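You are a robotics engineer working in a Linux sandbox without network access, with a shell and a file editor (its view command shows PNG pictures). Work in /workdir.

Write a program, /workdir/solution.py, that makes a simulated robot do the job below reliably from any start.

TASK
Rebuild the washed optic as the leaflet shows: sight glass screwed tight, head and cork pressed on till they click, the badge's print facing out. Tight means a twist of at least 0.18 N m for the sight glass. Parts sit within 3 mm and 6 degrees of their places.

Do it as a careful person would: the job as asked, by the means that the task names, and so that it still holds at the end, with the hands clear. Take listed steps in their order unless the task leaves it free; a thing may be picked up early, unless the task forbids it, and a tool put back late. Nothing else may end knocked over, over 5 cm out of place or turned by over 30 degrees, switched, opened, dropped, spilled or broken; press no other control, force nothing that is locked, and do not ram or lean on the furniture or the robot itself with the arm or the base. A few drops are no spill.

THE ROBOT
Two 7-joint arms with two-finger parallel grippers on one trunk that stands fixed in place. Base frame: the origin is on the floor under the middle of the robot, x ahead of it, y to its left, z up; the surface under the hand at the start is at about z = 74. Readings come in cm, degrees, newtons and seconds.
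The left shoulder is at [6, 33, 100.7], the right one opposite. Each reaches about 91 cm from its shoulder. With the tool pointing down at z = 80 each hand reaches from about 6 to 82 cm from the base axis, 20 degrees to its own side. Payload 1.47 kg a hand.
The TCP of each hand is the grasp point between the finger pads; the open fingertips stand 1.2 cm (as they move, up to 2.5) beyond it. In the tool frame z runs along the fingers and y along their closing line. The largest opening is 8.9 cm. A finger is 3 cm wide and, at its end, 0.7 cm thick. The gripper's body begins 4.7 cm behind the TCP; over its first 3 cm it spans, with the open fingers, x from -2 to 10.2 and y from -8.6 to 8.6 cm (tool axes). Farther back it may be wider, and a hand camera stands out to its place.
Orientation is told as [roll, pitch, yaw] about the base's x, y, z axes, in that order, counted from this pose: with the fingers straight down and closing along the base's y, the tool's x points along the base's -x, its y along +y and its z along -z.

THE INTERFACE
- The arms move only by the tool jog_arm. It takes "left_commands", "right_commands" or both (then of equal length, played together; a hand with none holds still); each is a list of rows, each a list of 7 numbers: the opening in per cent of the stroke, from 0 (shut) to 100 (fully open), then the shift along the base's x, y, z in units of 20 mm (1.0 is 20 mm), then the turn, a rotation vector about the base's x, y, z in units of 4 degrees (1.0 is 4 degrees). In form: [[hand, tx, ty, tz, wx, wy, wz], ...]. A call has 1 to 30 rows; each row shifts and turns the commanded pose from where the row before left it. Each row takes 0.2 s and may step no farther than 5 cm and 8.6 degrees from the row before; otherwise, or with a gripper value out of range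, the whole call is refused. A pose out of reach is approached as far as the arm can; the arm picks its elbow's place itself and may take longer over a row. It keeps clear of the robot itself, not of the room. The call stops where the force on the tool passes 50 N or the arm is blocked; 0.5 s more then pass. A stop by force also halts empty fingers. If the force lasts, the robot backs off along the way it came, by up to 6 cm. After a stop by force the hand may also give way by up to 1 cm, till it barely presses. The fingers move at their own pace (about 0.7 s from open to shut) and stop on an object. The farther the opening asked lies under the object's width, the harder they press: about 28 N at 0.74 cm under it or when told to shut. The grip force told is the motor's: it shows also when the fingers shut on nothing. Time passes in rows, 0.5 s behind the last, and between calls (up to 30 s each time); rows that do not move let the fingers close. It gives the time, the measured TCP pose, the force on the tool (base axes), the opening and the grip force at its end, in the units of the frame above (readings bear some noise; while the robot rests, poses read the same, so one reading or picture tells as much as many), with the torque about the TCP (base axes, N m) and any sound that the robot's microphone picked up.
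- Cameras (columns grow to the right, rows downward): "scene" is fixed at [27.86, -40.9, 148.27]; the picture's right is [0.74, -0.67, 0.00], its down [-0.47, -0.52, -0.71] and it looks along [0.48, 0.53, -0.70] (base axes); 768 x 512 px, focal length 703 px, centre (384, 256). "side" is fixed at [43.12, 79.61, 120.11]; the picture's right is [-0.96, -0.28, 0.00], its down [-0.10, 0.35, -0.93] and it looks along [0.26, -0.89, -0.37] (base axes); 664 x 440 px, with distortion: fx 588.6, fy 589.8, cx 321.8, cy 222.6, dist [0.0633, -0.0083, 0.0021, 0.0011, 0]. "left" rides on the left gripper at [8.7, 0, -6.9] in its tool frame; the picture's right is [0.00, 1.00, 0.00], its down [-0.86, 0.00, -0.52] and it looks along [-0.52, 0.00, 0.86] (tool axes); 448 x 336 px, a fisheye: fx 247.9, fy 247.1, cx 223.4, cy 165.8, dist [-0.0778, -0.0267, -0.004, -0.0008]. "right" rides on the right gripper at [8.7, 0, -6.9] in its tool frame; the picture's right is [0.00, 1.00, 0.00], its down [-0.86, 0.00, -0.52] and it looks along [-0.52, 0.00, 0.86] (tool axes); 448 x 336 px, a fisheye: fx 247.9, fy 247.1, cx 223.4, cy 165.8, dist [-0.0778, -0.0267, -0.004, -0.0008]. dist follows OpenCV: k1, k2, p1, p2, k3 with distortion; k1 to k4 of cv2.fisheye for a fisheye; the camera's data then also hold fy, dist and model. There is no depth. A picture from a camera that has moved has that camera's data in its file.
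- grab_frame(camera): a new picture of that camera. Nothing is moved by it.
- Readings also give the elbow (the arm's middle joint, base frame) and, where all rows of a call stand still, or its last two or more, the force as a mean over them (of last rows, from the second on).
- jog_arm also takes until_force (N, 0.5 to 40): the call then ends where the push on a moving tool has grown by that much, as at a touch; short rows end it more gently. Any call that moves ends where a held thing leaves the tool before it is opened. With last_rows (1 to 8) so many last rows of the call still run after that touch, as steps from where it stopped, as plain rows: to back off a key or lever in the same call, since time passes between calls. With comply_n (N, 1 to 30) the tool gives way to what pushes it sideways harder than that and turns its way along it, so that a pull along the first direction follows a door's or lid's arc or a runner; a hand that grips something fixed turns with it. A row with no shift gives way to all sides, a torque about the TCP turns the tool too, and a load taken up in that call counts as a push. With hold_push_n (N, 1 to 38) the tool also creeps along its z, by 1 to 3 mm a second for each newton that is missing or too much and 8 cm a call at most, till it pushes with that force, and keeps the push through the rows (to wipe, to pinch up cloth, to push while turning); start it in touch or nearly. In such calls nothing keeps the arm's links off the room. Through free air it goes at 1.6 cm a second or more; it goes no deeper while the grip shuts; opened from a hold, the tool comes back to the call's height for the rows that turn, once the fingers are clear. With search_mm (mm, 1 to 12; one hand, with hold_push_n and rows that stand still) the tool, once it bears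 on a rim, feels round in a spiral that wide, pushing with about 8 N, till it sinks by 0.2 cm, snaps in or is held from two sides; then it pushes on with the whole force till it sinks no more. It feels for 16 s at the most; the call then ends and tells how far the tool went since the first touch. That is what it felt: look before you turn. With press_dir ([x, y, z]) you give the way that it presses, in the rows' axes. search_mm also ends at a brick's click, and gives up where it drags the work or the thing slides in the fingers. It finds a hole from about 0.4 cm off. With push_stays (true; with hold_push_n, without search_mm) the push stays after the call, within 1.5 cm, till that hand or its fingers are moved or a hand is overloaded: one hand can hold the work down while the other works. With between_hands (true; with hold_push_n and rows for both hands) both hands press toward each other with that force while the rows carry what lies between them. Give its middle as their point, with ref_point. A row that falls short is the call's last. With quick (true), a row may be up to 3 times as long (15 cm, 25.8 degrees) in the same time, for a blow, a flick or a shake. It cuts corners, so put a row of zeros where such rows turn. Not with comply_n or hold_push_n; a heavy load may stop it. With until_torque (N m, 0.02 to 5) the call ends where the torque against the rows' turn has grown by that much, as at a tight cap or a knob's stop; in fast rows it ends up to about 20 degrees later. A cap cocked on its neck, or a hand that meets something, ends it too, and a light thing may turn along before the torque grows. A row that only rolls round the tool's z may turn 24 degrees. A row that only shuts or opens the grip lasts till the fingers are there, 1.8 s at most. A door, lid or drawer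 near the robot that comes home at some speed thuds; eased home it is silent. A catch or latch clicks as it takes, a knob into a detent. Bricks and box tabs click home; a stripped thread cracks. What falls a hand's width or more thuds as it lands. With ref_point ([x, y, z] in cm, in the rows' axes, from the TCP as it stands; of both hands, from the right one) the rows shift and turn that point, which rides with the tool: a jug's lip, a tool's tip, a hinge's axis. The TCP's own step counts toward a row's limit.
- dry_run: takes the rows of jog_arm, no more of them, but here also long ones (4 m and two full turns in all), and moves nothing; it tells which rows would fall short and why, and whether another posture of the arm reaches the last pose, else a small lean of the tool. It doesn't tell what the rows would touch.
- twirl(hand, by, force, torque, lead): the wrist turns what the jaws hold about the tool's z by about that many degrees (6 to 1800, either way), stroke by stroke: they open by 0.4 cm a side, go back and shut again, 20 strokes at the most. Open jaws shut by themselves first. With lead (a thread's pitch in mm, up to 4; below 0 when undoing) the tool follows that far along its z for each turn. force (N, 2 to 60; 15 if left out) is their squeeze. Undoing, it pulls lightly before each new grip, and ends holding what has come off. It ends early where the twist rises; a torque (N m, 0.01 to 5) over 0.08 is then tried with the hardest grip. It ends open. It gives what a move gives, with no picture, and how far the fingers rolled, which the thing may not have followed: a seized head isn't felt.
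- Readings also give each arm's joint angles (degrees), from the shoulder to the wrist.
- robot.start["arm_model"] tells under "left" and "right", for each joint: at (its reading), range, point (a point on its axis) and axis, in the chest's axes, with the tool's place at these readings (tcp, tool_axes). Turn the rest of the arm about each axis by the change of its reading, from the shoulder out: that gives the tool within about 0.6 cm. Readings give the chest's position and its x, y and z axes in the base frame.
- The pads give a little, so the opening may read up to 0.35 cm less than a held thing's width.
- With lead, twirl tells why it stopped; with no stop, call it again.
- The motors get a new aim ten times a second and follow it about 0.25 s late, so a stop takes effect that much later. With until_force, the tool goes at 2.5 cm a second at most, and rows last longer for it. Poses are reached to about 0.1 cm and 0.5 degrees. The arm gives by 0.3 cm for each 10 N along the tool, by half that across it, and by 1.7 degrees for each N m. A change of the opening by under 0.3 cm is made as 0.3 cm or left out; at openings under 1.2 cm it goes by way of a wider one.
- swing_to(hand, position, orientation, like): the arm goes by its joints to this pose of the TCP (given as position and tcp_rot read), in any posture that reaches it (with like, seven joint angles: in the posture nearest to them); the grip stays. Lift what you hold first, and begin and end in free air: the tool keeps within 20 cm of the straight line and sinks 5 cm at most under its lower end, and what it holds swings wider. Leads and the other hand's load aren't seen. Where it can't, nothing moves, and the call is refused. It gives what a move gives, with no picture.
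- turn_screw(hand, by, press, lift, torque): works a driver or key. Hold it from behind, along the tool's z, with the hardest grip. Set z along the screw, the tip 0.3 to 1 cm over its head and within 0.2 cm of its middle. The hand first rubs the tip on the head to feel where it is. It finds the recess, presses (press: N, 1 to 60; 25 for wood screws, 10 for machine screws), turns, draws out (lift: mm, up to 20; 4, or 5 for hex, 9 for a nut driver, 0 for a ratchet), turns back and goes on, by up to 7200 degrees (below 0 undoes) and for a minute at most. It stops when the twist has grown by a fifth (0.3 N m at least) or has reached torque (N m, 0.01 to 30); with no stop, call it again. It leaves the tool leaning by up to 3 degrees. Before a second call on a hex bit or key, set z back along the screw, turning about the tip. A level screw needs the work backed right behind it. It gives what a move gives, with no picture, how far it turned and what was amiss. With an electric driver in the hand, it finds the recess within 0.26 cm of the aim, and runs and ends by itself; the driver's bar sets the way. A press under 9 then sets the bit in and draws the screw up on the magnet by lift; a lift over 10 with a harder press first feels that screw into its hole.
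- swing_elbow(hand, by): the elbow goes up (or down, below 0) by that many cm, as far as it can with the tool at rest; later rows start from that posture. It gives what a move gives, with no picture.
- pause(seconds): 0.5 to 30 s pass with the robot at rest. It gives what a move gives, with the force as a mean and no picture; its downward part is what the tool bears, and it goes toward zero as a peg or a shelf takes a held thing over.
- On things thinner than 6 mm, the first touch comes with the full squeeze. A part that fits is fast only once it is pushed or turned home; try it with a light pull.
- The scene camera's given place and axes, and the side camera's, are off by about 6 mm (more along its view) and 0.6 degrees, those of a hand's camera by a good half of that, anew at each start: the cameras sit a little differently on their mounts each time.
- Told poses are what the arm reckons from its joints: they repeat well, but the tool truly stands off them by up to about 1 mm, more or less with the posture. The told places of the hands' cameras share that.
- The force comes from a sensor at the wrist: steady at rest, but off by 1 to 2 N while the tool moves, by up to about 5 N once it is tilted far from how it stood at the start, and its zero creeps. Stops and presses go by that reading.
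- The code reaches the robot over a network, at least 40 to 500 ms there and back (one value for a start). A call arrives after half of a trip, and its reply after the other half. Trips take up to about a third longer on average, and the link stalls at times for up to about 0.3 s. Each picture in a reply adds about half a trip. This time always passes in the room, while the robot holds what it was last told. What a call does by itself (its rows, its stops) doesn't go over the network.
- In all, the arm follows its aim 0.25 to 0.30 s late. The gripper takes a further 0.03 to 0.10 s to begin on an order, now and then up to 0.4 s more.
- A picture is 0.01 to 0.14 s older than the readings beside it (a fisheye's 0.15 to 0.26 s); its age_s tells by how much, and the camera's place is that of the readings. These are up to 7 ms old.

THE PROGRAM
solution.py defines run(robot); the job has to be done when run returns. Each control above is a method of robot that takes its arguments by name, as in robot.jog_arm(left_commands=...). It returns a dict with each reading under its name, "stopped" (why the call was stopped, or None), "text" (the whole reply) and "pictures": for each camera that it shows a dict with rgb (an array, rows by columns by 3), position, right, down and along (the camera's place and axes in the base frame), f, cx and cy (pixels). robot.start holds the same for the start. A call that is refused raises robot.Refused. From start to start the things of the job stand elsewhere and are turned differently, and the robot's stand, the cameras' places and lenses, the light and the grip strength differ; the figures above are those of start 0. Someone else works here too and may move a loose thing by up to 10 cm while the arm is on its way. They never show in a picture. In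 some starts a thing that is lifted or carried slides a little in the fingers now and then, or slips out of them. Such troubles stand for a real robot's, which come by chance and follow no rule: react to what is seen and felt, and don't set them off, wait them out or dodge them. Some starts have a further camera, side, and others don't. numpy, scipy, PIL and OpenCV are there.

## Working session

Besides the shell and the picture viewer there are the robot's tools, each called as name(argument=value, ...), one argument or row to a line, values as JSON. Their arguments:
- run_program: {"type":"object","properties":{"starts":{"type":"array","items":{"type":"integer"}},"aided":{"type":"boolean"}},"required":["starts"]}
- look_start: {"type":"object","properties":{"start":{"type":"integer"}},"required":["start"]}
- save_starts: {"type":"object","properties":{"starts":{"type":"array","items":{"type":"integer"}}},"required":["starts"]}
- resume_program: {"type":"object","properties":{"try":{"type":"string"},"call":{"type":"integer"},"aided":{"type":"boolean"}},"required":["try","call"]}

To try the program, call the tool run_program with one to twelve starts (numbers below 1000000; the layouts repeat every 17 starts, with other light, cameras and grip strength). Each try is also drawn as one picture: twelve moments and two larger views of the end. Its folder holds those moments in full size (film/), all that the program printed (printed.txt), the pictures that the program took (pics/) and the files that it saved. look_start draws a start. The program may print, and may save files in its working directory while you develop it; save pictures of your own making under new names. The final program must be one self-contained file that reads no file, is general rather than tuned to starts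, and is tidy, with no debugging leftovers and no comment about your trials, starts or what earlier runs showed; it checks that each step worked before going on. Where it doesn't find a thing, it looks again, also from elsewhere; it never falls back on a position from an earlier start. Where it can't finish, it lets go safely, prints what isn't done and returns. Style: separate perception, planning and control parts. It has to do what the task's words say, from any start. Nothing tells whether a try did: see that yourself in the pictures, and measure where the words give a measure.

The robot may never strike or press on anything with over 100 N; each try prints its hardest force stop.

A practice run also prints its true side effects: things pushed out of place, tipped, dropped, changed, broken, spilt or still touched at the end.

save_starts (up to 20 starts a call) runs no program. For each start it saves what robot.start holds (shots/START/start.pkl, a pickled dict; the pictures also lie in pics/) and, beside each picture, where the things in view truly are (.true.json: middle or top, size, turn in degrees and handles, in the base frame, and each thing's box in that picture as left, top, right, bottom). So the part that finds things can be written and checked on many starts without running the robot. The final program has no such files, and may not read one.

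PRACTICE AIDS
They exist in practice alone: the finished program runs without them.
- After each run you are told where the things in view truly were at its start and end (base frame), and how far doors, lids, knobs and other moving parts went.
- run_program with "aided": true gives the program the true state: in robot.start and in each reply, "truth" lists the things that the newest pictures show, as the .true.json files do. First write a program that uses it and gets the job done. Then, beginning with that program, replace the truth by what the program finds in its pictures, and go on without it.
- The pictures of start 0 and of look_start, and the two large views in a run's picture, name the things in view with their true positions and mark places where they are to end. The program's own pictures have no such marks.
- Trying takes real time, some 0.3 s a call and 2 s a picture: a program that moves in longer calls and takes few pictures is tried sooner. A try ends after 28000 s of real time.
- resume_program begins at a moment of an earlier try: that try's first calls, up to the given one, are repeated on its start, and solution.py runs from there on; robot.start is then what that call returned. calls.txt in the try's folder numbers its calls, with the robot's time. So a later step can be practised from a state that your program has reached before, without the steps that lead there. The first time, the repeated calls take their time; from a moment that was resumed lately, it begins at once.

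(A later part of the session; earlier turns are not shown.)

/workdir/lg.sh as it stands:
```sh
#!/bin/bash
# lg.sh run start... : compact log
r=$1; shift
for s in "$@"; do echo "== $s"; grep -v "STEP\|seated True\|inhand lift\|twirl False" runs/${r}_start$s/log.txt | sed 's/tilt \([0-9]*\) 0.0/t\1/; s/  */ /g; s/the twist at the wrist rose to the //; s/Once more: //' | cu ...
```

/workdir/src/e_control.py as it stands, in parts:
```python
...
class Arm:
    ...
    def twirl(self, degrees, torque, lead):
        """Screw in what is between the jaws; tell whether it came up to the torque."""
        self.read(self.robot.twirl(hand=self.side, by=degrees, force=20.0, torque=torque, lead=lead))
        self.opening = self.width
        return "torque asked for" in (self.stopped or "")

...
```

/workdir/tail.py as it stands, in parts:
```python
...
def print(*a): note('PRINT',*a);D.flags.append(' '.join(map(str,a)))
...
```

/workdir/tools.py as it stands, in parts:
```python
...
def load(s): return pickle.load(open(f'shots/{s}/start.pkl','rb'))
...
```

```bash
cd /workdir && ./lg.sh 028 35 36 37 38 39 40 41 42 | cut -c1-2200
```

```text
== 35
 nests [-0.08 -0.04 -0.08] [-0.08 -0.05 -0.08] [-0.09 -0.04 -0.08]| stand [61.4 3.01 73.92] err [-0.1 0.01 -0.08] 0.0 tray 0.11 left mount [ 0.01 0.07 0.31 -0.13 -0.09 -0.06]| ring 3.0 [-0.06 -0.04 -0.15] tilt 21 21.3 0.91| inhand over [-0.2 -0.05 -0.39] tilt 14 w 1.89 g 8.9| spot 2.0 [-0.07 -0.04 -0.08] t0 0.79| took left yaw 0 lean 0 [-0.01 0. 8.09]| inhand over [-0.06 -0.03 -0.03] tilt 0 w 0.61 g 26.9| spot 2.0 [-0.08 -0.05 -0.08] t0 0.6| took left yaw 0 lean 0 [-0.01 0. 3.99]| inhand over [-0.05 -0.07 -0.07] tilt 0 w 1.2 g 24.1| spot 2.0 [-0.15 0.07 -0.08] t0 0.69| took left yaw 11 lean 0 [0.02 0. 4.62]| inhand over [-0.1 -0.02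 -0.06] tilt 0 w 3.53 g 27.2| twirl True 86.82 torque asked for| top glass 0.02| spot 2.0 [-0.13 0.02 -0.08] t0 0.77| took left yaw 97 lean 8 [-0.04 0.29 4.75]| spot 2.0 [-0.09 0.02 -0.08] t0 0.69| took left yaw 0 lean 0 [-0.01 0. 4.74]| inhand over [-0.14 0.03 -0.11] tilt 0 w 1.11 g 28.2| press True 90.07| top head -0.02| spot 2.0 [-0.13 0.07 -0.08] t0 0.88| took left yaw 83 lean 0 [-0. -0. 3.46]| inhand over [-0.11 0. -0.06] tilt 0 w 2.04 g 28.4| blocked [0. 0.] [ 0.04 -0.02 -1.48]| press True 90.57| top head 0.01| spot 2.0 [-0.15 -0.09 -0.08] t0 0.74| took left yaw 0 lean 0 [0.04 0. 4.44]| inhand over [-0.17 -0.06 -0.12] tilt 0 w 3.59 g 27.5| blocked [0. 0.] [ 0.05 -0.03 -1.17]| PRINT The optic is rebuilt.|
== 36
 nests [ 0.04 -0.07 -0.01] [ 0.04 -0.09 -0.01] [ 0.03 -0.07 -0.01]| stand [56.51 2.97 73.99] err [ 0.01 -0.03 -0.01] -0.11 tray 0.12 left mount [-0.06 -0.1 -0.02 -0.53 0.13 -0.02]| ring 3.0 [ 0.05 -0.04 -0.07] tilt 7 9.1 0.91| inhand over [-0.03 0.02 0.1 ] tilt 9 w 1.89 g 6.6| spot 2.0 [ 0.03 -0.01 -0.01] t0 0.8| took left yaw 0 lean 0 [0.07 0. 8.12]| inhand over [-0.02 -0.02 -0.04] tilt 0 w 0.59 g 26.9| spot 2.0 [ 0.04 -0.09 -0.01] t0 0.63| took left yaw 0 lean 0 [-0.02 0. 3.99]| inhand over [ 0.07 0.01 -0.08] tilt 1 w 1.19 g 18.4| spot 2.0 [-0.06 0.01 -0.01] t0 0.81| took left yaw 20 lean 0 [-0.07 -0.02 4.59]| inhand over [-0. -0.01 -0.03] tilt 1 w 3.6 g 22.4| twirl True 86.78 torque asked for| top glass 0.02| spot 2.0 [ 0.08 -0.05 -0.01] t0 0.8| took left yaw 96 lean 0 [ 0. -0.03 4.7 ]| inhand over [-0.06 -0.02 0.04] tilt 0 w 1.15 g 27.7| press True 90.14| top head -0.02| spot 2.0 [-0. -0.06 -0.01] t0 0.93| took left yaw 84 lean 0 [-0. -0.02 3.42]| inhand over [-0. 0.02 -0.02] tilt 0 w 2.03 g 26.5| blocked [0. 0.] [ 0.01 -0.07 -1.42]| blocked [-0. 0.04] [-0.03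 0.08 -1.5 ]| blocked [-0.01 0.04] [ 0.03 0.01 -1.43]| blocked [-0.11 0.05] [-0.05 0.05 -1.5 ]| press True 90.58| top head 0.01| spot 2.0 [ 0.02 0.01 -0.01] t0 0.86| took left yaw 0 lean 0 [-0.03 -0. 4.51]| inhand over [ 0.06 0.02 -0.02] tilt 0 w 3.6 g 21.7| blocked [0. 0.] [-0.05 -0.01 -1.17]| PRINT The optic is rebuilt.|
== 37
 nests [-0.01 -0.09 0.03] [-0.01 -0.1 0.03] [-0.02 -0.09 0.03]| stand [66.46 2.96 74.03] err [-0.04 -0.04 0.03] -0.07 tray 0.06 left mount [-0.14 -0.1 0.05 -0.35 0.67 -0.04]| ring 3.0 [-0.02 -0.03 0.05] tilt 0 0.7 0.93| inhand over [-0.03 0.05 0.05] tilt 1 w 1.85 g 7.8| spot 2.0 [-0.03 -0.08 0.03] t0 0.8| took left yaw 0 lean 2 [-0.12 -0. 8.06]| inhand over [-0.04 -0.03 0.01] tilt 0 w 0.59 g 27.1| blocked [0. 0.] [ 0. -0.06 -1.51]| blocked [-0. 0.08] [-0.02 0.04 -1.53]| blocked [0.15 0.06] [ 0.13 -0.02 -1.43]| blocked [-0.15 0.04] [-0.14 0.02 -1.44]| spot 2.0 [-0.01 -0.1 0.03] t0 0.59| took left yaw 0 lean 0 [0.07 0. 4.03]| inhand over [-0.05 0.04 0.12] tilt 0 w 1.18 g 24.0| spot 2.0 [-0.09 -0.11 0.03] t0 0.79| took left yaw 55 lean 0 [-0.01 -0.02 4.6 ]| inhand over [-0.05 0.03 0.03] tilt 0 w 3.51 g 27.9| twirl True 86.75 torque asked for| top glass 0.02| spot 2.0 [-0. -0.06 0.03] t0 0.72| took right yaw -171 lean 18 [-0.59 -0.09 4.78]| spot 2.0 [-0.03 -0.1 0.03] t0 0.68| took left yaw 0 lean 0 [0.02 0. 4.7 ]| inhand over [-0.05 0.08 0.02] tilt 0 w 1.15 g 27.7| press True 90.11| top head 0.0| spot 2.0 [0.06 0.03 0.03] t0 0.81| took right yaw 0 lean 0 [0.03 0. 3.36]| spot 2.0 [ 0. -0.1 0.03] t0 0.85| took left yaw 0 lean 0 [-0. 0. 3.4]| inhand over [-0.01 -0. 0.01] tilt 0 w 2.04 g 26.8| press True 90.11| top head -0.03| spot 2.0 [-0. -0.05 0.03] t0 0.81| took left yaw 0 lean 0 [0.06 0. 4.51]| inhand over [-0.04 0.07 0. ] tilt 0 w 3.59 g 27.2| PRINT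 The optic is rebuilt.|
== 38
 nests [-0.03 0. -0.07] [-0.03 -0.01 -0.07] [-0.04 0. -0.07]| stand [61.47 -6.96 73.93] err [-0.03 0.04 -0.07] 0.08 tray 0.16 left mount [-0.21 -0.11 0.4 -0.32 0.11 -0.32]| ring 3.0 [-0.04 0.06 -0.03] tilt 0 0.6 0.93| inhand over [ 0.03 -0.06 0.11] tilt 0 w 1.83 g 8.7| spot 2.0 [-0.02 0.04 -0.07] t0 0.78| took left yaw 0 lean 0 [-0.02 0. 8.02]| inhand over [ 0. -0.07 -0.06] tilt 0 w 0.59 g 27.1| blocked [0. 0.] [ 0.04 -0.01 -1.49]| spot 2.0 [-0.03 -0.01 -0.07] t0 0.59| took left yaw 0 lean 0 [-0.01 0. 3.96]| inhand over [-0. 0.01 -0.1 ] tilt 1 w 1.21 g 23.4| spot 2.0 [-0.07 0.06 -0.07] t0 0.77| took left yaw 46 lean 0 [-0.06 -0.07 4.66]| inhand over [ 0.02 -0.08 -0.05] tilt 0 w 3.55 g 27.8| twirl True 86.67 torque asked for| top glass 0.02| spot 2.0 [-0.01 0. -0.07] t0 0.67| PRINT the head is not in the fingers.| spot 2.0 None None| spot 12.0 [-0.09 0.15 -0.07] t0 0.6| PRINT the head has been moved.| spot 2.0 [-0.07 0.05 -0.07] t0 0.58| took left yaw 9 lean 0 [0.02 0. 4.71]| inhand over [-0.01 0.02 -0.03] tilt 0 w 1.17 g 27.8| press True 90.13| top head -0.01| spot 2.0 [-0.15 -0.04 -0.07] t0 0.82| took left yaw -9 lean 20 [-0.68 0.11 3.4 ]| spot 2.0 [-0. -0. -0.07] t0 0.88| took left yaw 0 lean 0 [-0.04 0. 3.46]| inhand over [ 0.08 -0.07 -0.07] tilt 0 w 2.03 g 25.3| press True 90.59| top head 0.01| spot 2.0 [-0.04 0.06 -0.07] t0 0.79| took left yaw 0 lean 0 [-0.02 -0. 4.5 ]| inhand over [-0.01 -0.07 -0.03] tilt 0 w 3.59 g 27.3| blocked [0. 0.] [ 0.02 -0.11 -1.21]| PRINT The optic is rebuilt.|
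== 39
 nests [-0.04 -0.08 -0.04] [-0.04 -0.07 -0.04] [-0.04 -0.08 -0.04]| stand [56.42 2.96 73.96] err [-0.08 -0.04 -0.04] -0.14 tray -0.05 left mount [-0.15 -0.05 -0.65 -0.23 -0.1 -0.05]| ring 3.0 [-0. -0.01 -0.13] tilt 17 17.3 0.88| inhand over [ 0.07 0.11 -0.11] tilt 3 w 1.91 g 8.3| spot 2.0 [-0.03 -0.04 -0.04] t0 0.78| took left yaw 0 lean 0 [-0.01 0. 8.16]| inhand over [-0.07 0.08 -0.03] tilt 0 w 0.59 g 26.9| blocked [0. 0.] [ 0.07 0.01 -1.45]| spot 2.0 [-0.04 -0.07 -0.04] t0 0.58| took left yaw 0 lean 0 [0.03 0. 4.06]| inhand over [-0.06 0.04 -0.07] tilt 0 w 1.21 g 18.2| spot 2.0 [-0.08 0.01 -0.04] t0 0.73| took left yaw 0 lean 0 [0.02 0. 4.62]| inhand over [-0.09 0.06 -0.09] tilt 0 w 3.59 g 21.6| twirl True 86.76 torque asked for| top glass 0.0| spot 2.0 [-0.06 -0.03 -0.04] t0 0.7| took left yaw 0 lean 0 [0. 0. 4.61]| inhand over [ 0.01 0.12 -0.07] tilt 0 w 1.17 g 28.2| press True 90.1| top head 0.03| spot 2.0 [-0.13 -0.1 -0.04] t0 0.88| took left yaw 0 lean 0 [-0.03 0. 3.41]| inhand over [-0.13 0.09 -0.12] tilt 0 w 2.03 g 27.2| blocked [0. 0.] [ 0.05 0.05 -1.3 ]| blocked [-0.03 -0.02] [-0.04 0.03 -1.42]| blocked [-0.11 -0.05] [-0.1 -0.05 -1.43]| blocked [-0.13 0. ] [-0.09 -0.05 -1.45]| press True 90.56| top head -0.01| spot 2.0 [-0.13 -0.01 -0.04] t0 0.82| took left yaw 0 lean 0 [ 0.02 -0. 4.48]| inhand over [-0.06 0.11 -0.01] tilt 0 w 3.59 g 22.0| PRINT The optic is rebuilt.|
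== 40
 nests [ 0.06 -0.09 0.03] [ 0.06 -0.09 0.03] [ 0.06 -0.09 0.03]| stand [61.53 7.95 74.03] err [ 0.03 -0.05 0.03] -0.06 tray -0.04 left mount [-0. -0.13 -0.36 -0.01 -0.07 -0.09]| ring 3.0 [ 0.04 -0.05 -0.06] tilt 24 26.1 0.9| inhand over [ 0.11 0.02 -0.02] tilt 8 w 1.81 g 9.6| spot 2.0 [ 0.05 -0.05 0.03] t0 0.79| took left yaw 3 lean 0 [0.01 0. 8.12]| inhand over [0.1 0.03 0.01] tilt 0 w 0.59 g 27.3| spot 2.0 [ 0.06 -0.09 0.03] t0 0.55| took left yaw 2 lean 0 [-0.07 -0. 4.02]| inhand over [ 0.04 -0. -0.06] tilt 0 w 1.18 g 23.4| spot 2.0 [-2.1 -5.65 0.03] t0 0.4| PRINT the sight glass is not in the fingers.| spot 2.0 None None| spot 12.0 [0. 0.05 0.03] t0 0.76| PRINT the sight glass has been moved.| spot 2.0 [ 0. -0.07 0.03] t0 0.8| took left yaw 58 lean 0 [-0.03 -0.05 4.57]| inhand over [0.03 0.01 0.03] tilt 0 w 3.51 g 27.3| twirl True 86.74 torque asked for| top glass 0.02| spot 2.0 [ 0.02 -0.07 0.03] t0 0.71| took left yaw 71 lean 0 [0.01 0.04 4.7 ]| inhand over [0.04 0.01 0.13] tilt 2 w 1.11 g 28.3| press True 90.29| top head 0.0| spot 2.0 [ 0.05 -0.04 0.03] t0 0.85| took right yaw 0 lean 14 [-0.44 0. 3.43]| spot 2.0 [ 0.04 -0.01 0.03] t0 0.85| took left yaw 0 lean 0 [0.06 0. 3.44]| inhand over [ 0.01 0.04 -0.01] tilt 0 w 2.04 g 27.8| press True 90.69| top head 0.02| spot 2.0 [ 0.04 -0.05 0.03] t0 0.82| took left yaw 0 lean 0 [ 0.02 -0. 4.52]| inhand over [ 0.07 0.07 -0.05] tilt 0 w 3.59 g 27.4| blocked [0. 0.] [ 0.01 -0.09 -1.2 ]| PRINT The optic is rebuilt.|
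== 41
 nests [ 0.05 -0.04 0.03] [ 0.05 -0.06 0.03] [ 0.03 -0.04 0.03]| stand [61.5 3.04 74.03] err [-0. 0.04 0.03] -0.02 tray 0.23 left mount [-0.21 0.13 -0.04 0.12 0.74 0.07]| ring 3.0 [ 0.05 -0. -0.03] tilt 11 13.7 0.86| inhand over [ 0.02 -0.01 0.13] tilt 14 w 1.93 g 7.2| spot 2.0 [ 0.02 -0.02 0.03] t0 0.8| took left yaw 0 lean 0 [0.02 0. 8.08]| inhand over [-0.07 0.02 -0.12] tilt 0 w 0.6 g 26.9| spot 2.0 [ 0.05 -0.06 0.03] t0 0.65| took left yaw 0 lean 0 [-0.06 0. 3.99]| inhand over [0.07 0.03 0.03] tilt 1 w 1.2 g 18.2| spot 2.0 [-0.3 -0.02 0.03] t0 0.67| took right yaw 9 lean 14 [-0.43 -0.07 4.6 ]| spot 2.0 [ 0.01 -0.06 0.03] t0 0.73| took left yaw 0 lean 0 [-0.01 0. 4.64]| inhand over [ 0.06 -0. -0. ] tilt 0 w 3.55 g 21.6| twirl True 86.69 torque asked for| top glass 0.0| spot 2.0 [-0.23 -0.18 0.03] t0 0.7| took right yaw 0 lean 0 [-0.06 0. 4.77]| spot 2.0 [0.11 0.02 0.03] t0 0.68| took left yaw 0 lean 0 [-0.03 0. 4.67]| inhand over [ 0.07 -0.01 0.03] tilt 0 w 1.12 g 27.9| press True 90.15| top head -0.01| spot 2.0 [-0. -0.18 0.03] t0 0.74| took right yaw -93 lean 0 [-0. -0.03 3.37]| spot 2.0 [-0.04 -0.02 0.03] t0 0.89| took left yaw 0 lean 0 [0.04 0. 3.46]| inhand over [-0. 0. -0.02] tilt 0 w 2.05 g 28.5| press True 90.7| top head -0.03| spot 2.0 [0.03 0.08 0.03] t0 0.78| took left yaw 0 lean 0 [-0.02 -0. 4.59]| inhand over [0.07 0.03 0.26] tilt 0 w 3.6 g 21.7| PRINT The optic is rebuilt.|
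== 42
 nests [ 0.07 -0.12 0.02] [ 0.07 -0.12 0.02] [ 0.08 -0.12 0.02]| stand [ 56.5 -12.08 74.02] err [-0. -0.08 0.02] -0.11 tray -0.07 right mount [-0.1 0.26 -1.01 0.01 0.27 -0.14]| ring 3.0 [ 0.12 -0.1 0.02] tilt 23 24.1 0.87| inhand over [0.19 0.08 0.13] tilt 4 w 1.87 g 9.1| spot 2.0 [ 0.05 -0.11 0.02] t0 0.8| took right yaw 0 lean 0 [-0.07 0. 8.03]| inhand over [0.02 0.07 0.04] tilt 0 w 0.6 g 26.8| spot 2.0 [ 0.07 -0.12 0.02] t0 0.45| took right yaw 0 lean 0 [-0.02 0. 4.03]| inhand over [0.04 0.15 0.03] tilt 0 w 1.2 g 18.1| spot 2.0 [ 0.1 -0.11 0.02] t0 0.73| took right yaw -36 lean 0 [-0.02 0.02 4.67]| inhand over [-0. 0.15 0.06] tilt 0 w 3.56 g 26.8| twirl True 86.82 torque asked for| top glass 0.01| spot 2.0 [ 0.07 -0.13 0.02] t0 0.79| PRINT the head is not in the fingers.| spot 2.0 None None| spot 12.0 [ 0.13 -0.08 0.02] t0 0.79| PRINT the head has been moved.| spot 2.0 [-0.01 -0.18 0.02] t0 0.8| took right yaw 0 lean 0 [-0.02 0. 4.71]| inhand over [0.06 0.11 0.01] tilt 0 w 1.17 g 27.6| press True 90.19| top head 0.0| spot 2.0 [-0. -0.11 0.02] t0 0.87| took right yaw -72 lean 0 [ 0. -0. 3.45]| inhand over [-0.04 0.12 0.02] tilt 0 w 2.03 g 26.3| press True 90.7| top head -0.01| spot 2.0 [ 0.13 -0.1 0.02] t0 0.76| took right yaw 0 lean 0 [-0.06 0. 4.48]| inhand over [0.14 0.05 0.03] tilt 0 w 3.59 g 27.5| blocked [0. 0.] [-0.01 0.05 -1.21]| PRINT The optic is rebuilt.|
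```

View /workdir/runs/028_start40/film.png

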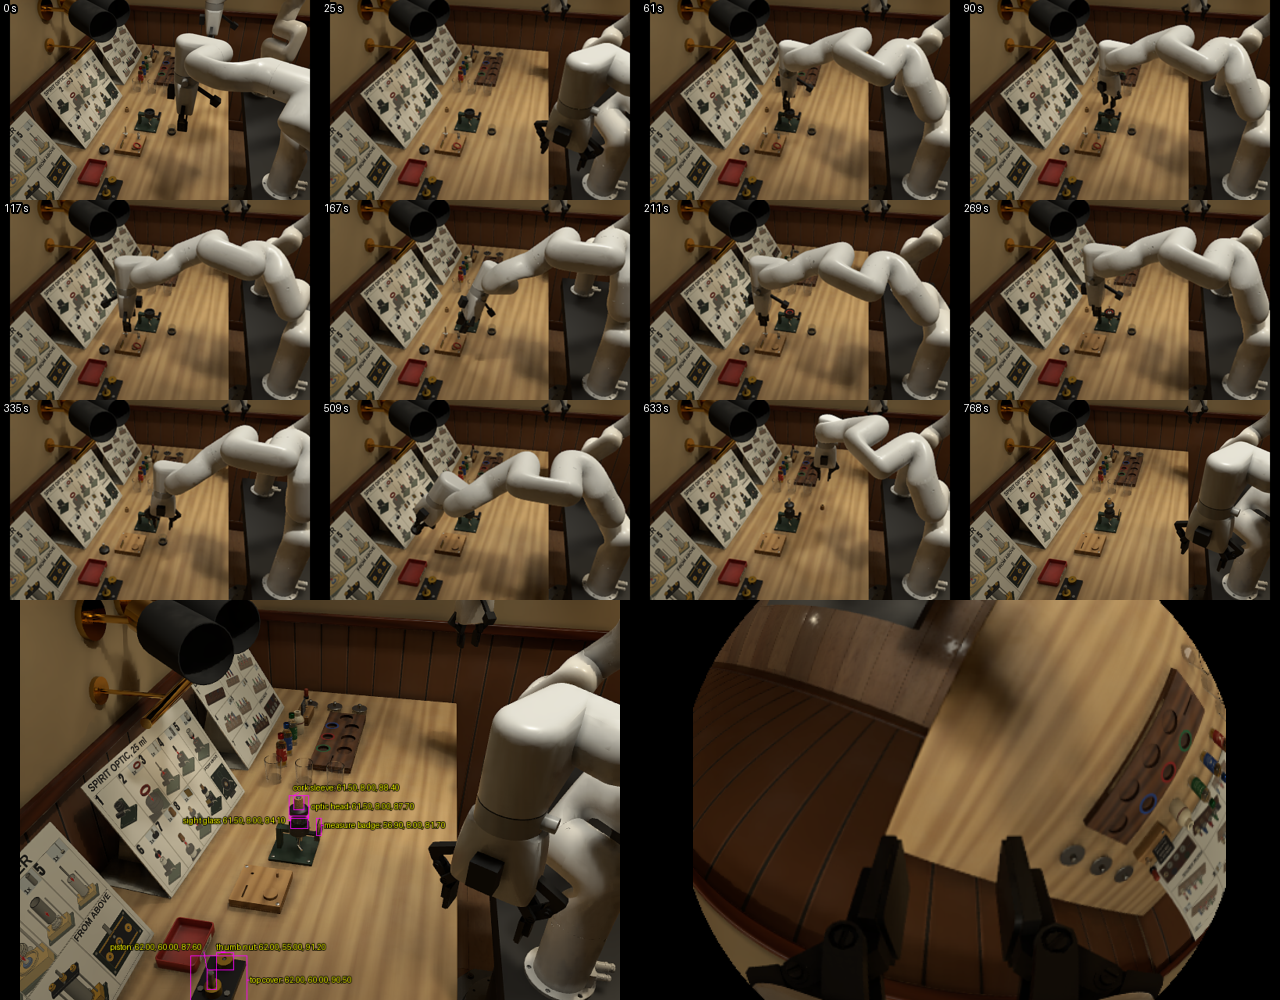

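```bash
cd /workdir && grep -n -B4 -A6 "twir" runs/028_start39/calls.log | cut -c1-330 | head -24; grep -n "twirl" runs/028_start39/calls.txt | cut -c1-200; python - <<'E'
import pickle,glob
f=sorted(glob.glob('runs/028_start39/l*glass_seen*.pkl'))[0]
d=pickle.load(open(f,'rb'));t=d['truth'];t=t['things'] if isinstance(t,dict) else t
print([x for x in t if x['name']=='sight glass'])
E
```

```text
181-158 290s l jog_ 5r g2.80 d[-0.03,-0.02,-0.51] t[0.0,0.0,0.0]  -> [56.43,2.94,88.33] [0.1,0.0,0.1] F[0.4,-0.1,-0.5] w3.59 g21.6 
182-159 290s l grab {'camera': 'left'} ->  
183-#   inhand over [-0.09  0.06 -0.09] tilt 0 w 3.59 g 21.6 
184-160 293s l jog_ 14r g2.80 d[0.0,0.0,-2.0] t[0.0,0.0,0.0] {'until_force': 2.5} -> [56.44,2.97,87.05] [0.1,0.0,0.1] F[0.6,-0.1,0.0] w3.59 g21.7 ['stopped in row 11 (lef']
185:161 355s l twir {'hand': 'left','by': 1400.0,'force': 20.0,'torque': 0.28,'lead': 1.5} -> [56.48,2.91,86.76] [0.3,0.3,-40.4] F[0.3,-0.1,-0.3] w5.38 g0.0 ['fingers rolled: 940.0','strokes: 6']
186:#   twirl False 86.76 None
187:162 380s l twir {'hand': 'left','by': 1400.0,'force': 20.0,'torque': 0.28,'lead': 1.5} -> [56.46,2.92,86.76] [0.3,-0.3,49.1] F[0.2,-0.2,-0.4] w5.34 g0.0 ['fingers rolled: 139.0','strokes: 3','stopped: the twist at the wrist rose to the torque asked for']
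188:#   twirl True 86.76 the twist at the wrist rose to the torque asked for
189-163 381s l jog_ 1r g5.50 d[0.0,0.0,0.0] t[0.0,0.0,0.0]  -> [56.46,2.92,86.76] [0.3,-0.3,49.1] F[0.2,-0.2,-0.4] w5.34 g0.1 
190-164 382s l jog_ 4r g5.50 d[0.0,0.0,4.0] t[0.0,0.0,0.0]  -> [56.46,2.9,90.84] [0.2,-0.3,49.1] F[0.3,-0.1,-0.5] w5.34 g0.1 
191-165 385s l jog_ 8r g5.50 d[-0.04,0.06,-0.44] t[-0.3,0.2,-49.1]  -> [56.47,2.99,90.28] [0.3,-0.2,0.0] F[0.2,-0.3,-0.3] w5.34 g0.1 
192-166 386s l jog_ 1r g2.90 d[0.0,0.0,0.0] t[0.0,0.0,0.0]  -> [56.47,3.0,90.28] [0.3,-0.2,0.1] F[0.3,-0.3,-0.3] w2.89 g0.1 
193-167 390s l jog_ 18r g2.90 d[0.0,0.0,-2.6] t[0.0,0.0,0.0] {'until_force': 2.5} -> [56.5,2.99,88.64] [0.3,-0.1,0.1] F[0.4,0.1,0.2] w2.89 g0.1 ['stopped in row 14 (lef']
194-#   top glass 0.0
161:161 355.1 s twirl
162:162 380.0 s twirl
[{'name': 'sight glass', 'centre': [56.5, 3.0, 84.1], 'size': [4.1, 4.1, 4.2], 'yaw': 42.0, 'tilt': 0, 'foot_top_z': [82.0, 86.2]}]
```

```bash
cd /workdir && cat > solution.py <<'E'
import numpy as np
def run(robot):
    g=100*2.8/8.9
    def yaw():
        d=robot.grab_frame(camera='left');t=d['truth'];t=t['things'] if isinstance(t,dict) else t
        return [(x['yaw'],x['centre'][2]) for x in t if x['name']=='sight glass']
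    def j(w,n=1,**k):
        d=robot.jog_arm(left_commands=[[g,0,0,0,0,0,w/4/n]]*n,**k)
        print(w,d['left_tcp_rot'][2],d['left_wrist_torque'],d['left_width'],d['stopped'],yaw(),[l for l in d['text'].splitlines() if l.startswith('heard')])
        return d
    j(0);j(0)
    for k in range(7):
        d=j(-1.0)
        if abs(d['left_wrist_torque'][2])>0.36:break
    for k in range(14): j(1.0)
E
```

```text
(no output)
```

resume_program(
  try="028_start39",
  call=162,
  aided=true,
)

```text
start 39: the program ran to its end; ended at 402 s after 34 calls; force stops 0; side effects: measure glass is still touched; picture: runs/029_start39/film.png
truly, at the start (base frame, cm): sealing ring middle [60.7, 21.1, 77.0], turned 96.0 degrees; valve spindle middle [64.5, 15.0, 78.3], turned 90.0 degrees; coil spring middle [58.7, 15.0, 77.7], turned 90.0 degrees; measure badge middle [64.5, 20.6, 76.2], turned -90.0 degrees; sight glass middle [45.6, 3.5, 76.1], turned 42.0 degrees; optic head middle [47.4, -7.4, 76.2], turned -39.0 degrees; cork sleeve middle [55.9, -10.7, 75.2], turned 59.0 degrees; thumb nut middle [57.0, 50.0, 91.2], turned -90.0 degrees; tasting glass middle [53.0, -25.5, 77.5], turned 90.0 degrees; top cover middle [57.0, 55.0, 90.5], turned -90.0 degrees; tasting glass middle [61.8, -25.5, 77.5], turned 90.0 degrees
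truly, at the end (base frame, cm): sealing ring middle [56.5, 3.0, 81.8], turned 102.0 degrees; valve spindle middle [56.5, 3.0, 82.1], turned 90.0 degrees; coil spring middle [56.5, 3.0, 83.5], turned 90.0 degrees; measure badge middle [64.5, 20.6, 76.2], turned -90.0 degrees; sight glass middle [56.5, 3.0, 84.1], turned 50.0 degrees; optic head middle [47.4, -7.4, 76.2], turned -39.0 degrees; cork sleeve middle [55.9, -10.7, 75.2], turned 59.0 degrees; leaflet middle [80.8, 3.2, 87.3], turned -101.0 degrees; tasting glass middle [53.0, -25.5, 77.5], turned 90.0 degrees; tasting glass middle [61.8, -25.5, 77.5], turned 90.0 degrees; tasting glass middle [70.6, -25.5, 77.5], turned 90.0 degrees; scrap tray middle [71.5, 36.0, 75.3], turned -90.0 degrees; red miniature middle [70.5, -34.0, 79.3], turned -90.0 degrees; flight board middle [56.0, -50.0, 75.1], turned -90.0 degrees
0 49.2 [0.09, 0.02, 0.0] 3.55 None [(42.0, 84.1)] []
0 49.3 [0.27, 0.32, 0.15] 3.55 None [(42.0, 84.1)] []
-1.0 49.0 [0.15, 0.11, 0.45] 3.55 None [(42.0, 84.1)] []
1.0 48.9 [-0.12, 0.01, 0.06] 3.55 None [(42.0, 84.1)] []
1.0 49.6 [-0.28, -0.26, -0.22] 3.55 None [(42.0, 84.1)] []
1.0 50.2 [-0.16, -0.15, -0.43] 3.55 None [(42.0, 84.1)] []
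1.0 51.4 [-0.22, -0.21, -0.39] 3.55 None [(42.0, 84.1)] []
1.0 52.5 [-0.21, -0.23, -0.38] 3.51 None [(43.0, 84.1)] []
1.0 53.4 [-0.14, -0.15, -0.35] 3.51 None [(43.0, 84.1)] []
1.0 54.6 [-0.17, -0.21, -0.29] 3.51 None [(44.0, 84.1)] []
1.0 55.6 [-0.18, -0.25, -0.24] 3.51 None [(45.0, 84.1)] []
1.0 56.6 [-0.15, -0.23, -0.23] 3.51 None [(45.0, 84.1)] []
1.0 57.7 [0.25, 0.51, -0.19] 3.51 None [(46.0, 84.1)] []
1.0 58.8 [-0.26, -0.41, -0.12] 3.51 None [(47.0, 84.1)] []
1.0 60.1 [-0.15, -0.39, -0.13] 3.51 None [(48.0, 84.1)] []
1.0 61.1 [0.13, 0.07, 0.05] 3.51 None [(49.0, 84.1)] []
1.0 62.0 [-0.04, -0.15, -0.06] 3.51 None [(50.0, 84.1)] []
```

```bash
cd /workdir && cat > solution.py <<'E'
import numpy as np
def run(robot):
    g=100*2.8/8.9
    def yaw():
        d=robot.grab_frame(camera='left');t=d['truth'];t=t['things'] if isinstance(t,dict) else t
        return [(x['yaw'],x['centre'][2]) for x in t if x['name']=='sight glass']
    for q in (0.28,0.4,0.5,0.6,0.8):
        d=robot.twirl(hand='left',by=200,force=20,torque=q,lead=1.5)
        print(q,d['left_wrist_torque'],[l for l in d['text'].splitlines() if not l.startswith(('left','right','chest','time','truth'))],yaw())
E
```

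```text
(no output)
```

resume_program(
  try="028_start39",
  call=162,
  aided=true,
)

```text
start 39: the program ran to its end; ended at 451 s after 10 calls; force stops 0; side effects: none; picture: runs/030_start39/film.png
truly, at the start (base frame, cm): sealing ring middle [60.7, 21.1, 77.0], turned 96.0 degrees; valve spindle middle [64.5, 15.0, 78.3], turned 90.0 degrees; coil spring middle [58.7, 15.0, 77.7], turned 90.0 degrees; measure badge middle [64.5, 20.6, 76.2], turned -90.0 degrees; sight glass middle [45.6, 3.5, 76.1], turned 42.0 degrees; optic head middle [47.4, -7.4, 76.2], turned -39.0 degrees; cork sleeve middle [55.9, -10.7, 75.2], turned 59.0 degrees; thumb nut middle [57.0, 50.0, 91.2], turned -90.0 degrees; tasting glass middle [53.0, -25.5, 77.5], turned 90.0 degrees; top cover middle [57.0, 55.0, 90.5], turned -90.0 degrees; tasting glass middle [61.8, -25.5, 77.5], turned 90.0 degrees
truly, at the end (base frame, cm): sealing ring middle [56.5, 3.0, 81.8], turned 102.0 degrees; valve spindle middle [56.5, 3.0, 82.1], turned 90.0 degrees; coil spring middle [56.5, 3.0, 83.5], turned 90.0 degrees; measure badge middle [64.5, 20.6, 76.2], turned -90.0 degrees; sight glass middle [56.5, 3.0, 84.1], turned 35.0 degrees; optic head middle [47.4, -7.4, 76.2], turned -39.0 degrees; cork sleeve middle [55.9, -10.7, 75.2], turned 59.0 degrees; leaflet middle [80.8, 3.2, 87.3], turned -101.0 degrees; tasting glass middle [53.0, -25.5, 77.5], turned 90.0 degrees; tasting glass middle [61.8, -25.5, 77.5], turned 90.0 degrees; tasting glass middle [70.6, -25.5, 77.5], turned 90.0 degrees; scrap tray middle [71.5, 36.0, 75.3], turned -90.0 degrees; red miniature middle [70.5, -34.0, 79.3], turned -90.0 degrees; flight board middle [56.0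, -50.0, 75.1], turned -90.0 degrees
0.28 [0.01, 0.04, -0.01] ['fingers rolled: 0.0', 'strokes: 2', 'stopped: the twist at the wrist rose to the torque asked for'] [(37.0, 84.1)]
0.4 [0.06, 0.06, -0.01] ['fingers rolled: 0.0', 'strokes: 2', 'stopped: the twist at the wrist rose to the torque asked for'] [(37.0, 84.1)]
0.5 [0.03, 0.04, -0.01] ['fingers rolled: 0.0', 'strokes: 2', 'stopped: the twist at the wrist rose to the torque asked for'] [(37.0, 84.1)]
0.6 [0.04, 0.06, -0.01] ['fingers rolled: 0.0', 'strokes: 2', 'stopped: the twist at the wrist rose to the torque asked for'] [(36.0, 84.1)]
0.8 [0.02, 0.04, -0.01] ['fingers rolled: 200.0', 'strokes: 2'] [(35.0, 84.1)]
```

```bash
cd /workdir && for s in 42 41 37; do grep "twirl" runs/028_start$s/calls.txt | tr '\n' ';'; grep twir runs/028_start$s/calls.log | grep -o "fingers rolled.*" | cut -c1-50| tr '\n' ';'; echo; done; cat > solution.py <<'E'
import numpy as np
def run(robot):
    g=100*2.8/8.9
    s='left' if robot.start['left_position'][2]<robot.start['right_position'][2] else 'right'
    def j(w):
        d=robot.jog_arm(**{s+'_commands':[[g,0,0,0,0,0,w/4]]})
        return d[s+'_wrist_torque'][2]
    j(0);j(0)
    print(s,[j(1.0) for k in range(14)])
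E
```

```text
167 365.1 s twirl;fingers rolled: 1082.0','strokes: 8','stopped: the;
201 422.4 s twirl;202 447.1 s twirl;fingers rolled: 930.0','strokes: 6'];fingers rolled: 127.0','strokes: 3','stopped: the ;
172 422.1 s twirl;173 446.5 s twirl;fingers rolled: 910.0','strokes: 6'];fingers rolled: 140.0','strokes: 3','stopped: the ;
```

resume_program(
  try="028_start42",
  call=167,
)

```text
start 42: the program ran to its end; ended at 379 s after 16 calls; force stops 0; side effects: measure glass is still touched; picture: runs/031_start42/film.png
truly, at the start (base frame, cm): sealing ring middle [58.7, 6.8, 77.1], turned 79.0 degrees; valve spindle middle [64.5, 0.0, 78.3], turned 90.0 degrees; coil spring middle [58.7, 0.0, 77.7], turned 90.0 degrees; measure badge middle [64.5, 5.6, 76.2], turned -90.0 degrees; sight glass middle [67.8, -5.4, 76.1], turned 64.0 degrees; optic head middle [68.1, -15.6, 76.2], turned 18.0 degrees; cork sleeve middle [51.0, -3.4, 75.2], turned 94.0 degrees; tasting glass middle [53.0, -40.5, 77.5], turned 90.0 degrees; thumb nut middle [57.0, 35.0, 91.2], turned -90.0 degrees; top cover middle [57.0, 40.0, 90.5], turned -90.0 degrees; tasting glass middle [61.8, -40.5, 77.5], turned 90.0 degrees; thumb nut middle [57.0, 45.0, 91.2], turned -90.0 degrees; steel barrel middle [57.0, 40.0, 83.7], turned -90.0 degrees; piston middle [57.0, 40.0, 87.6], turned -90.0 degrees; tasting glass middle [70.6, -40.5, 77.5], turned 90.0 degrees
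truly, at the end (base frame, cm): sealing ring middle [56.5, -11.9, 81.8], turned 166.0 degrees; valve spindle middle [56.5, -11.9, 82.1], turned 91.0 degrees; coil spring middle [56.5, -12.0, 83.5], turned 90.0 degrees; measure badge middle [64.5, 5.6, 76.2], turned -90.0 degrees; sight glass middle [56.5, -12.0, 84.1], turned 103.0 degrees; optic head middle [68.1, -15.6, 76.2], turned 18.0 degrees; cork sleeve middle [51.0, -3.4, 75.2], turned 94.0 degrees; leaflet middle [84.4, -7.4, 87.3], turned -90.0 degrees; tasting glass middle [53.0, -40.5, 77.5], turned 90.0 degrees; tasting glass middle [61.8, -40.5, 77.5], turned 90.0 degrees; tasting glass middle [70.6, -40.5, 77.5], turned 90.0 degrees; thumb nut middle [57.0, 45.0, 91.2], turned -90.0 degrees; top cover middle [57.0, 40.0, 90.5], turned -90.0 degrees; scrap tray middle [71.5, 21.0, 75.3], turned -90.0 degrees; thumb nut middle [57.0, 35.0, 91.2], turned -90.0 degrees; red miniature middle [70.5, -49.0, 79.3], turned -90.0 degrees
right [-0.34, -0.32, -0.2, -0.29, -0.33, -0.53, -0.58, -0.41, -0.27, -0.29, -0.37, -0.26, -0.19, -0.24]
```

resume_program(
  try="028_start41",
  call=202,
)

```text
start 41: the program ran to its end; ended at 461 s after 16 calls; force stops 0; side effects: measure glass is still touched; picture: runs/032_start41/film.png
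truly, at the start (base frame, cm): sealing ring middle [64.2, 20.4, 77.2], turned 108.0 degrees; valve spindle middle [69.5, 15.0, 78.3], turned 90.0 degrees; coil spring middle [63.7, 15.0, 77.7], turned 90.0 degrees; measure badge middle [69.5, 20.6, 76.2], turned -90.0 degrees; sight glass middle [77.2, -1.9, 76.1], turned -85.0 degrees; optic head middle [66.6, -9.4, 76.2], turned 30.0 degrees; cork sleeve middle [67.1, -19.3, 75.2], turned 6.0 degrees; thumb nut middle [62.0, 50.0, 91.2], turned -90.0 degrees; top cover middle [62.0, 55.0, 90.5], turned -90.0 degrees; tasting glass middle [58.0, -25.5, 77.5], turned 90.0 degrees; steel barrel middle [62.0, 55.0, 83.7], turned -90.0 degrees; piston middle [62.0, 55.0, 87.6], turned -90.0 degrees; thumb nut middle [62.0, 60.0, 91.2], turned -90.0 degrees; valve cage middle [62.0, 55.0, 78.7], turned -90.0 degrees; scrap tray middle [76.5, 36.0, 75.3], turned -90.0 degrees; tasting glass middle [66.8, -25.5, 77.5], turned 90.0 degrees
truly, at the end (base frame, cm): sealing ring middle [61.5, 3.1, 81.8], turned 152.0 degrees; valve spindle middle [61.5, 3.1, 82.1], turned 89.0 degrees; coil spring middle [61.5, 3.0, 83.5], turned 90.0 degrees; measure badge middle [69.5, 20.6, 76.2], turned -90.0 degrees; sight glass middle [61.5, 3.0, 84.1], turned -104.0 degrees; optic head middle [66.6, -9.4, 76.2], turned 30.0 degrees; cork sleeve middle [67.1, -19.3, 75.2], turned 6.0 degrees; tasting glass middle [58.0, -25.5, 77.5], turned 90.0 degrees; tasting glass middle [66.8, -25.5, 77.5], turned 90.0 degrees; leaflet middle [93.9, 3.0, 87.3], turned -90.0 degrees; tasting glass middle [75.6, -25.5, 77.5], turned 90.0 degrees; scrap tray middle [76.5, 36.0, 75.3], turned -90.0 degrees; red miniature middle [75.5, -34.0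, 79.3], turned -90.0 degrees
left [-0.24, -0.26, -0.26, -0.24, -0.23, -0.32, -0.46, -0.49, -0.46, -0.53, -0.63, -0.65, -0.51, -0.51]
```

```bash
cd /workdir && cat dev.py && ls runs/028_start40/*.pkl | head -60 | xargs -n1 basename | tr '\n' ' '
```

```text
import pickle,glob,os,time,sys
src=''.join(open(f).read() for f in sorted(glob.glob('/workdir/src/[a-f]_*.py'),key=lambda f:f.replace('b_solids','b_a')))
exec(compile(src,'core','exec'))
from tools import mosaic,lab,gam
np.set_printoptions(precision=2,suppress=True,linewidth=170)
NM=dict(ring='sealing ring',spindle='valve spindle',spring='coil spring',glass='sight glass',head='optic head',cork='cork sleeve',badge='measure badge')
class Run:
    def __init__(s,d):
        s.d=d;s.files=sorted(glob.glob(d+'/l[0-9]*.pkl'));s.lens={};s.start=int(d.split('start')[1]);s.cache={}
        s.T={}
        import json
        for f in glob.glob(f'/workdir/shots/{s.start%17}/pics/*.true.json'):
            for t in json.load(open(f))['things']:s.T[t['name']]=t
        sp=s.T['coil spring']['centre'];s.C=np.array([sp[0]-2.2,sp[1]-12,74.]);s.post=np.array([sp[0],sp[1]+5.8,74.])
    def views(s,*tags,cam=None):
        out=[]
        for f in s.files:
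            if not any(f.endswith('_'+t+'.pkl') for t in tags):continue
            if f not in s.cache:
                r=pickle.load(open(f,'rb'))
                if r['cam'] not in('left','right'):continue
                if r['cam'] not in s.lens:s.lens[r['cam']]=Lens(r['pic'])
                M=r['R']@np.diag([-1.,1,-1]);tilt=tilt_of(M[:,2])
                v=View(r['pic'],s.lens[r['cam']],Pose(r['p'],bearing((turned(-tilt)@M)[:,0]),tilt),r['w']);v.rgb=r['pic']['rgb'];v.cam=r['cam'];v.w=r['w'];v.tag=r['tag']
                t=r.get('truth') or [];t=t['things'] if isinstance(t,dict) else t;v.truth={x['name']:x for x in t};s.cache[f]=v
            if cam in(None,s.cache[f].cam):out.append(s.cache[f])
        return out
def runs(pat): return [Run(d) for p in pat.split(',') for d in sorted(glob.glob('/workdir/runs/'+p))]
def pair(v,body,k=3,hiders=(),ground='bar'):
    s=Sketch(v,body,hiders,ground);im=v.image[s.window];T=smooth(np.einsum('khw,kc->hwc',s.cover,s.colours),BLUR)
    f=lambda a:gam(cv2.resize(np.clip(a*[190,145,95],0,255).astype(np.uint8)[:,:,::-1],None,fx=k,fy=k,interpolation=cv2.INTER_CUBIC),.7)
    return np.hstack([f(im),f(T*(.5+.5*s.valid[...,None]))])
def outline(v,bodies,box,k=3):
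    x0,y0,x1,y1=box;im=gam(cv2.resize(v.rgb[y0:y1,x0:x1,::-1],None,fx=k,fy=k,interpolation=cv2.INTER_CUBIC),.65)
    px=np.stack(np.meshgrid((np.arange((x1-x0)*k)+.5)/k-.5+x0,(np.arange((y1-y0)*k)+.5)/k-.5+y0),-1);c,A=v.frame();r=v.lens.rays_of(px).reshape(-1,3)@A.T
    D=np.full(len(r),np.inf);P=np.full(len(r),-1)
    for b in bodies:
        d,p=b.cast(c,r);m=d<D;D[m]=d[m];P[m]=p[m]
    P=P.reshape(im.shape[:2]);e=np.zeros(P.shape,bool);e[1:]|=P[1:]!=P[:-1];e[:,1:]|=P[:,1:]!=P[:,:-1]
    e&=(np.add.outer(np.arange(P.shape[0]),2*np.arange(P.shape[1]))%5<2);im[e]=(0,255,0);return im
def calib(R,vs=None,blurs=(3,1.5,0)):
    vs=vs or R.views('stand');b0=Body(STAND,R.C)
    x=refine(vs,lambda x:(b0.moved([x[0],x[1],0],x[2]*UP),x[3:]),[2,2,5,.35,.35,.35,.4,.4,.4],blurs=blurs);vs[0].lens.mount=x[3:];R.stand=b0.moved([x[0],x[1],0],x[2]*UP);return x
def resid(v,body,hiders=(),ground='bar'):
    s=Sketch(v,body,hiders,ground);m=s.near&s.valid;out=np.zeros(v.image.shape,np.float32);M=np.zeros(v.open.shape,bool)
    if not m.any():return out,M
    s.near=np.ones_like(m);p,g,r=s.misfit(0);out[s.window][s.valid]=r;M[s.window]=m;return out,M
def fitdims(D,make,cases,free=None,rounds=4,h=.05):
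    """cases: (view, place(shape)->body, hiders, ground)"""
    free=free or list(D)
    for it in range(rounds):
        A=np.eye(len(free))*3;b=np.zeros(len(free));cost=0
        for v,place,hid,gr in cases:
            r,M=resid(v,place(make(D)),hid,gr)
            if not M.any():continue
            r=r[M];w=np.repeat(1/(1+(r**2).mean(1)/.12**2),3);r=r.ravel();cost+=np.log1p(r**2/.12**2).sum()
            J=np.stack([(resid(v,place(make(dict(D,**{k:D[k]+h}))),hid,gr)[0][M]-resid(v,place(make(dict(D,**{k:D[k]-h}))),hid,gr)[0][M]).ravel()/(2*h) for k in free],1)
            A+=J.T@(J*w[:,None]);b-=J.T@(r*w)
        st=np.clip(np.linalg.solve(A,b)*1.3,-.15,.15);D=dict(D,**{k:D[k]+s for k,s in zip(free,st)})
    print(round(cost),{k:round(float(v),2) for k,v in D.items()},'last step',np.abs(st).max().round(3));return D
def paints(cases,shape):
    acc={}
    for v,place,hid,gr in cases:
        b=place(shape);s=Sketch(v,b,hid,gr);m=s.near&s.valid
        if m.sum()<30:continue
        c,A=v.frame();d,p=b.cast(c,v.lens.samples[s.window].reshape(-1,3)@A.T);used=np.unique(np.where(np.isfinite(d),p,-1))
        C=np.stack([smooth(l,BLUR)[m] for l in s.cover],1);x=np.linalg.solve(C.T@C+np.eye(len(used)),C.T@v.image[s.window][m]+s.colours)
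        g=x[0].mean() if gr=='bar' else 1
        for u,c in zip(used,x):acc.setdefault(list(PAINTS)[u] if u>=0 else 'GROUND',[]).append(c/g)
    print('   ',{k:np.median(a,0).round(2).tolist() for k,a in acc.items()})
def calall(RS):
    f='/workdir/v/cal.pkl';C=pickle.load(open(f,'rb')) if os.path.exists(f) else {}
    for R in RS:
        vs=R.views('stand')+R.views('survey','tray',cam='left')
        if R.d not in C:C[R.d]=calib(R,vs)
        x=C[R.d];R.lens['left'].mount=x[3:];R.stand=Body(STAND,R.C).moved([x[0],x[1],0],x[2]*UP);R.x=x
    pickle.dump(C,open(f,'wb'))
def withmount(R,tag):
    out=[]
    for f in R.files:
        if f.endswith('_'+tag+'.pkl'):
            R.views(tag);v=R.cache[f];v.lens.mount=pickle.load(open(f,'rb'))['mount'];v.file=f;yield v
PT=dict(ring=RING,spindle=SPINDLE,spring=SPRING,glass=GLASS,head=HEAD,cork=CORK,badge=BADGE)
l000_survey_survey.pkl l001_survey_survey.pkl l002_survey_survey.pkl l003_survey_survey.pkl l004_survey_survey.pkl l005_survey_survey.pkl l006_survey_measure_stand.pkl l007_survey_measure_stand.pkl l008_survey_measure_stand.pkl l009_survey_measure_stand.pkl l010_survey_prepare.pkl l011_survey_prepare.pkl l012_survey_prepare.pkl l013_ring_take_ring.pkl l014_ring_take_ring.pkl l015_ring_take_ring.pkl l016_ring_over.pkl l017_ring_seen_seated.pkl l018_spindle_measure.pkl l019_spindle_measure.pkl l020_spindle_lift.pkl l021_spindle_over.pkl l022_spindle_seen_seated.pkl l023_spring_measure.pkl l024_spring_measure.pkl l025_spring_lift.pkl l026_spring_over.pkl l027_spring_seen_seated.pkl l028_glass_measure.pkl l029_glass_measure.pkl l030_glass_measure.pkl l031_glass_measure.pkl l032_glass_measure.pkl l033_glass_measure.pkl l034_glass_lift.pkl l035_glass_over.pkl l036_glass_seen_seated.pkl l037_head_measure.pkl l038_head_measure.pkl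 l039_head_lift.pkl l040_head_over.pkl l041_head_seen_seated.pkl l042_cork_measure.pkl l043_cork_measure.pkl l044_cork_lift.pkl l045_cork_measure.pkl l046_cork_measure.pkl l047_cork_lift.pkl l048_cork_over.pkl l049_cork_seen_seated.pkl l050_badge_measure.pkl l051_badge_measure.pkl l052_badge_lift.pkl l053_badge_over.pkl l054_badge_seen_seated.pkl 
```

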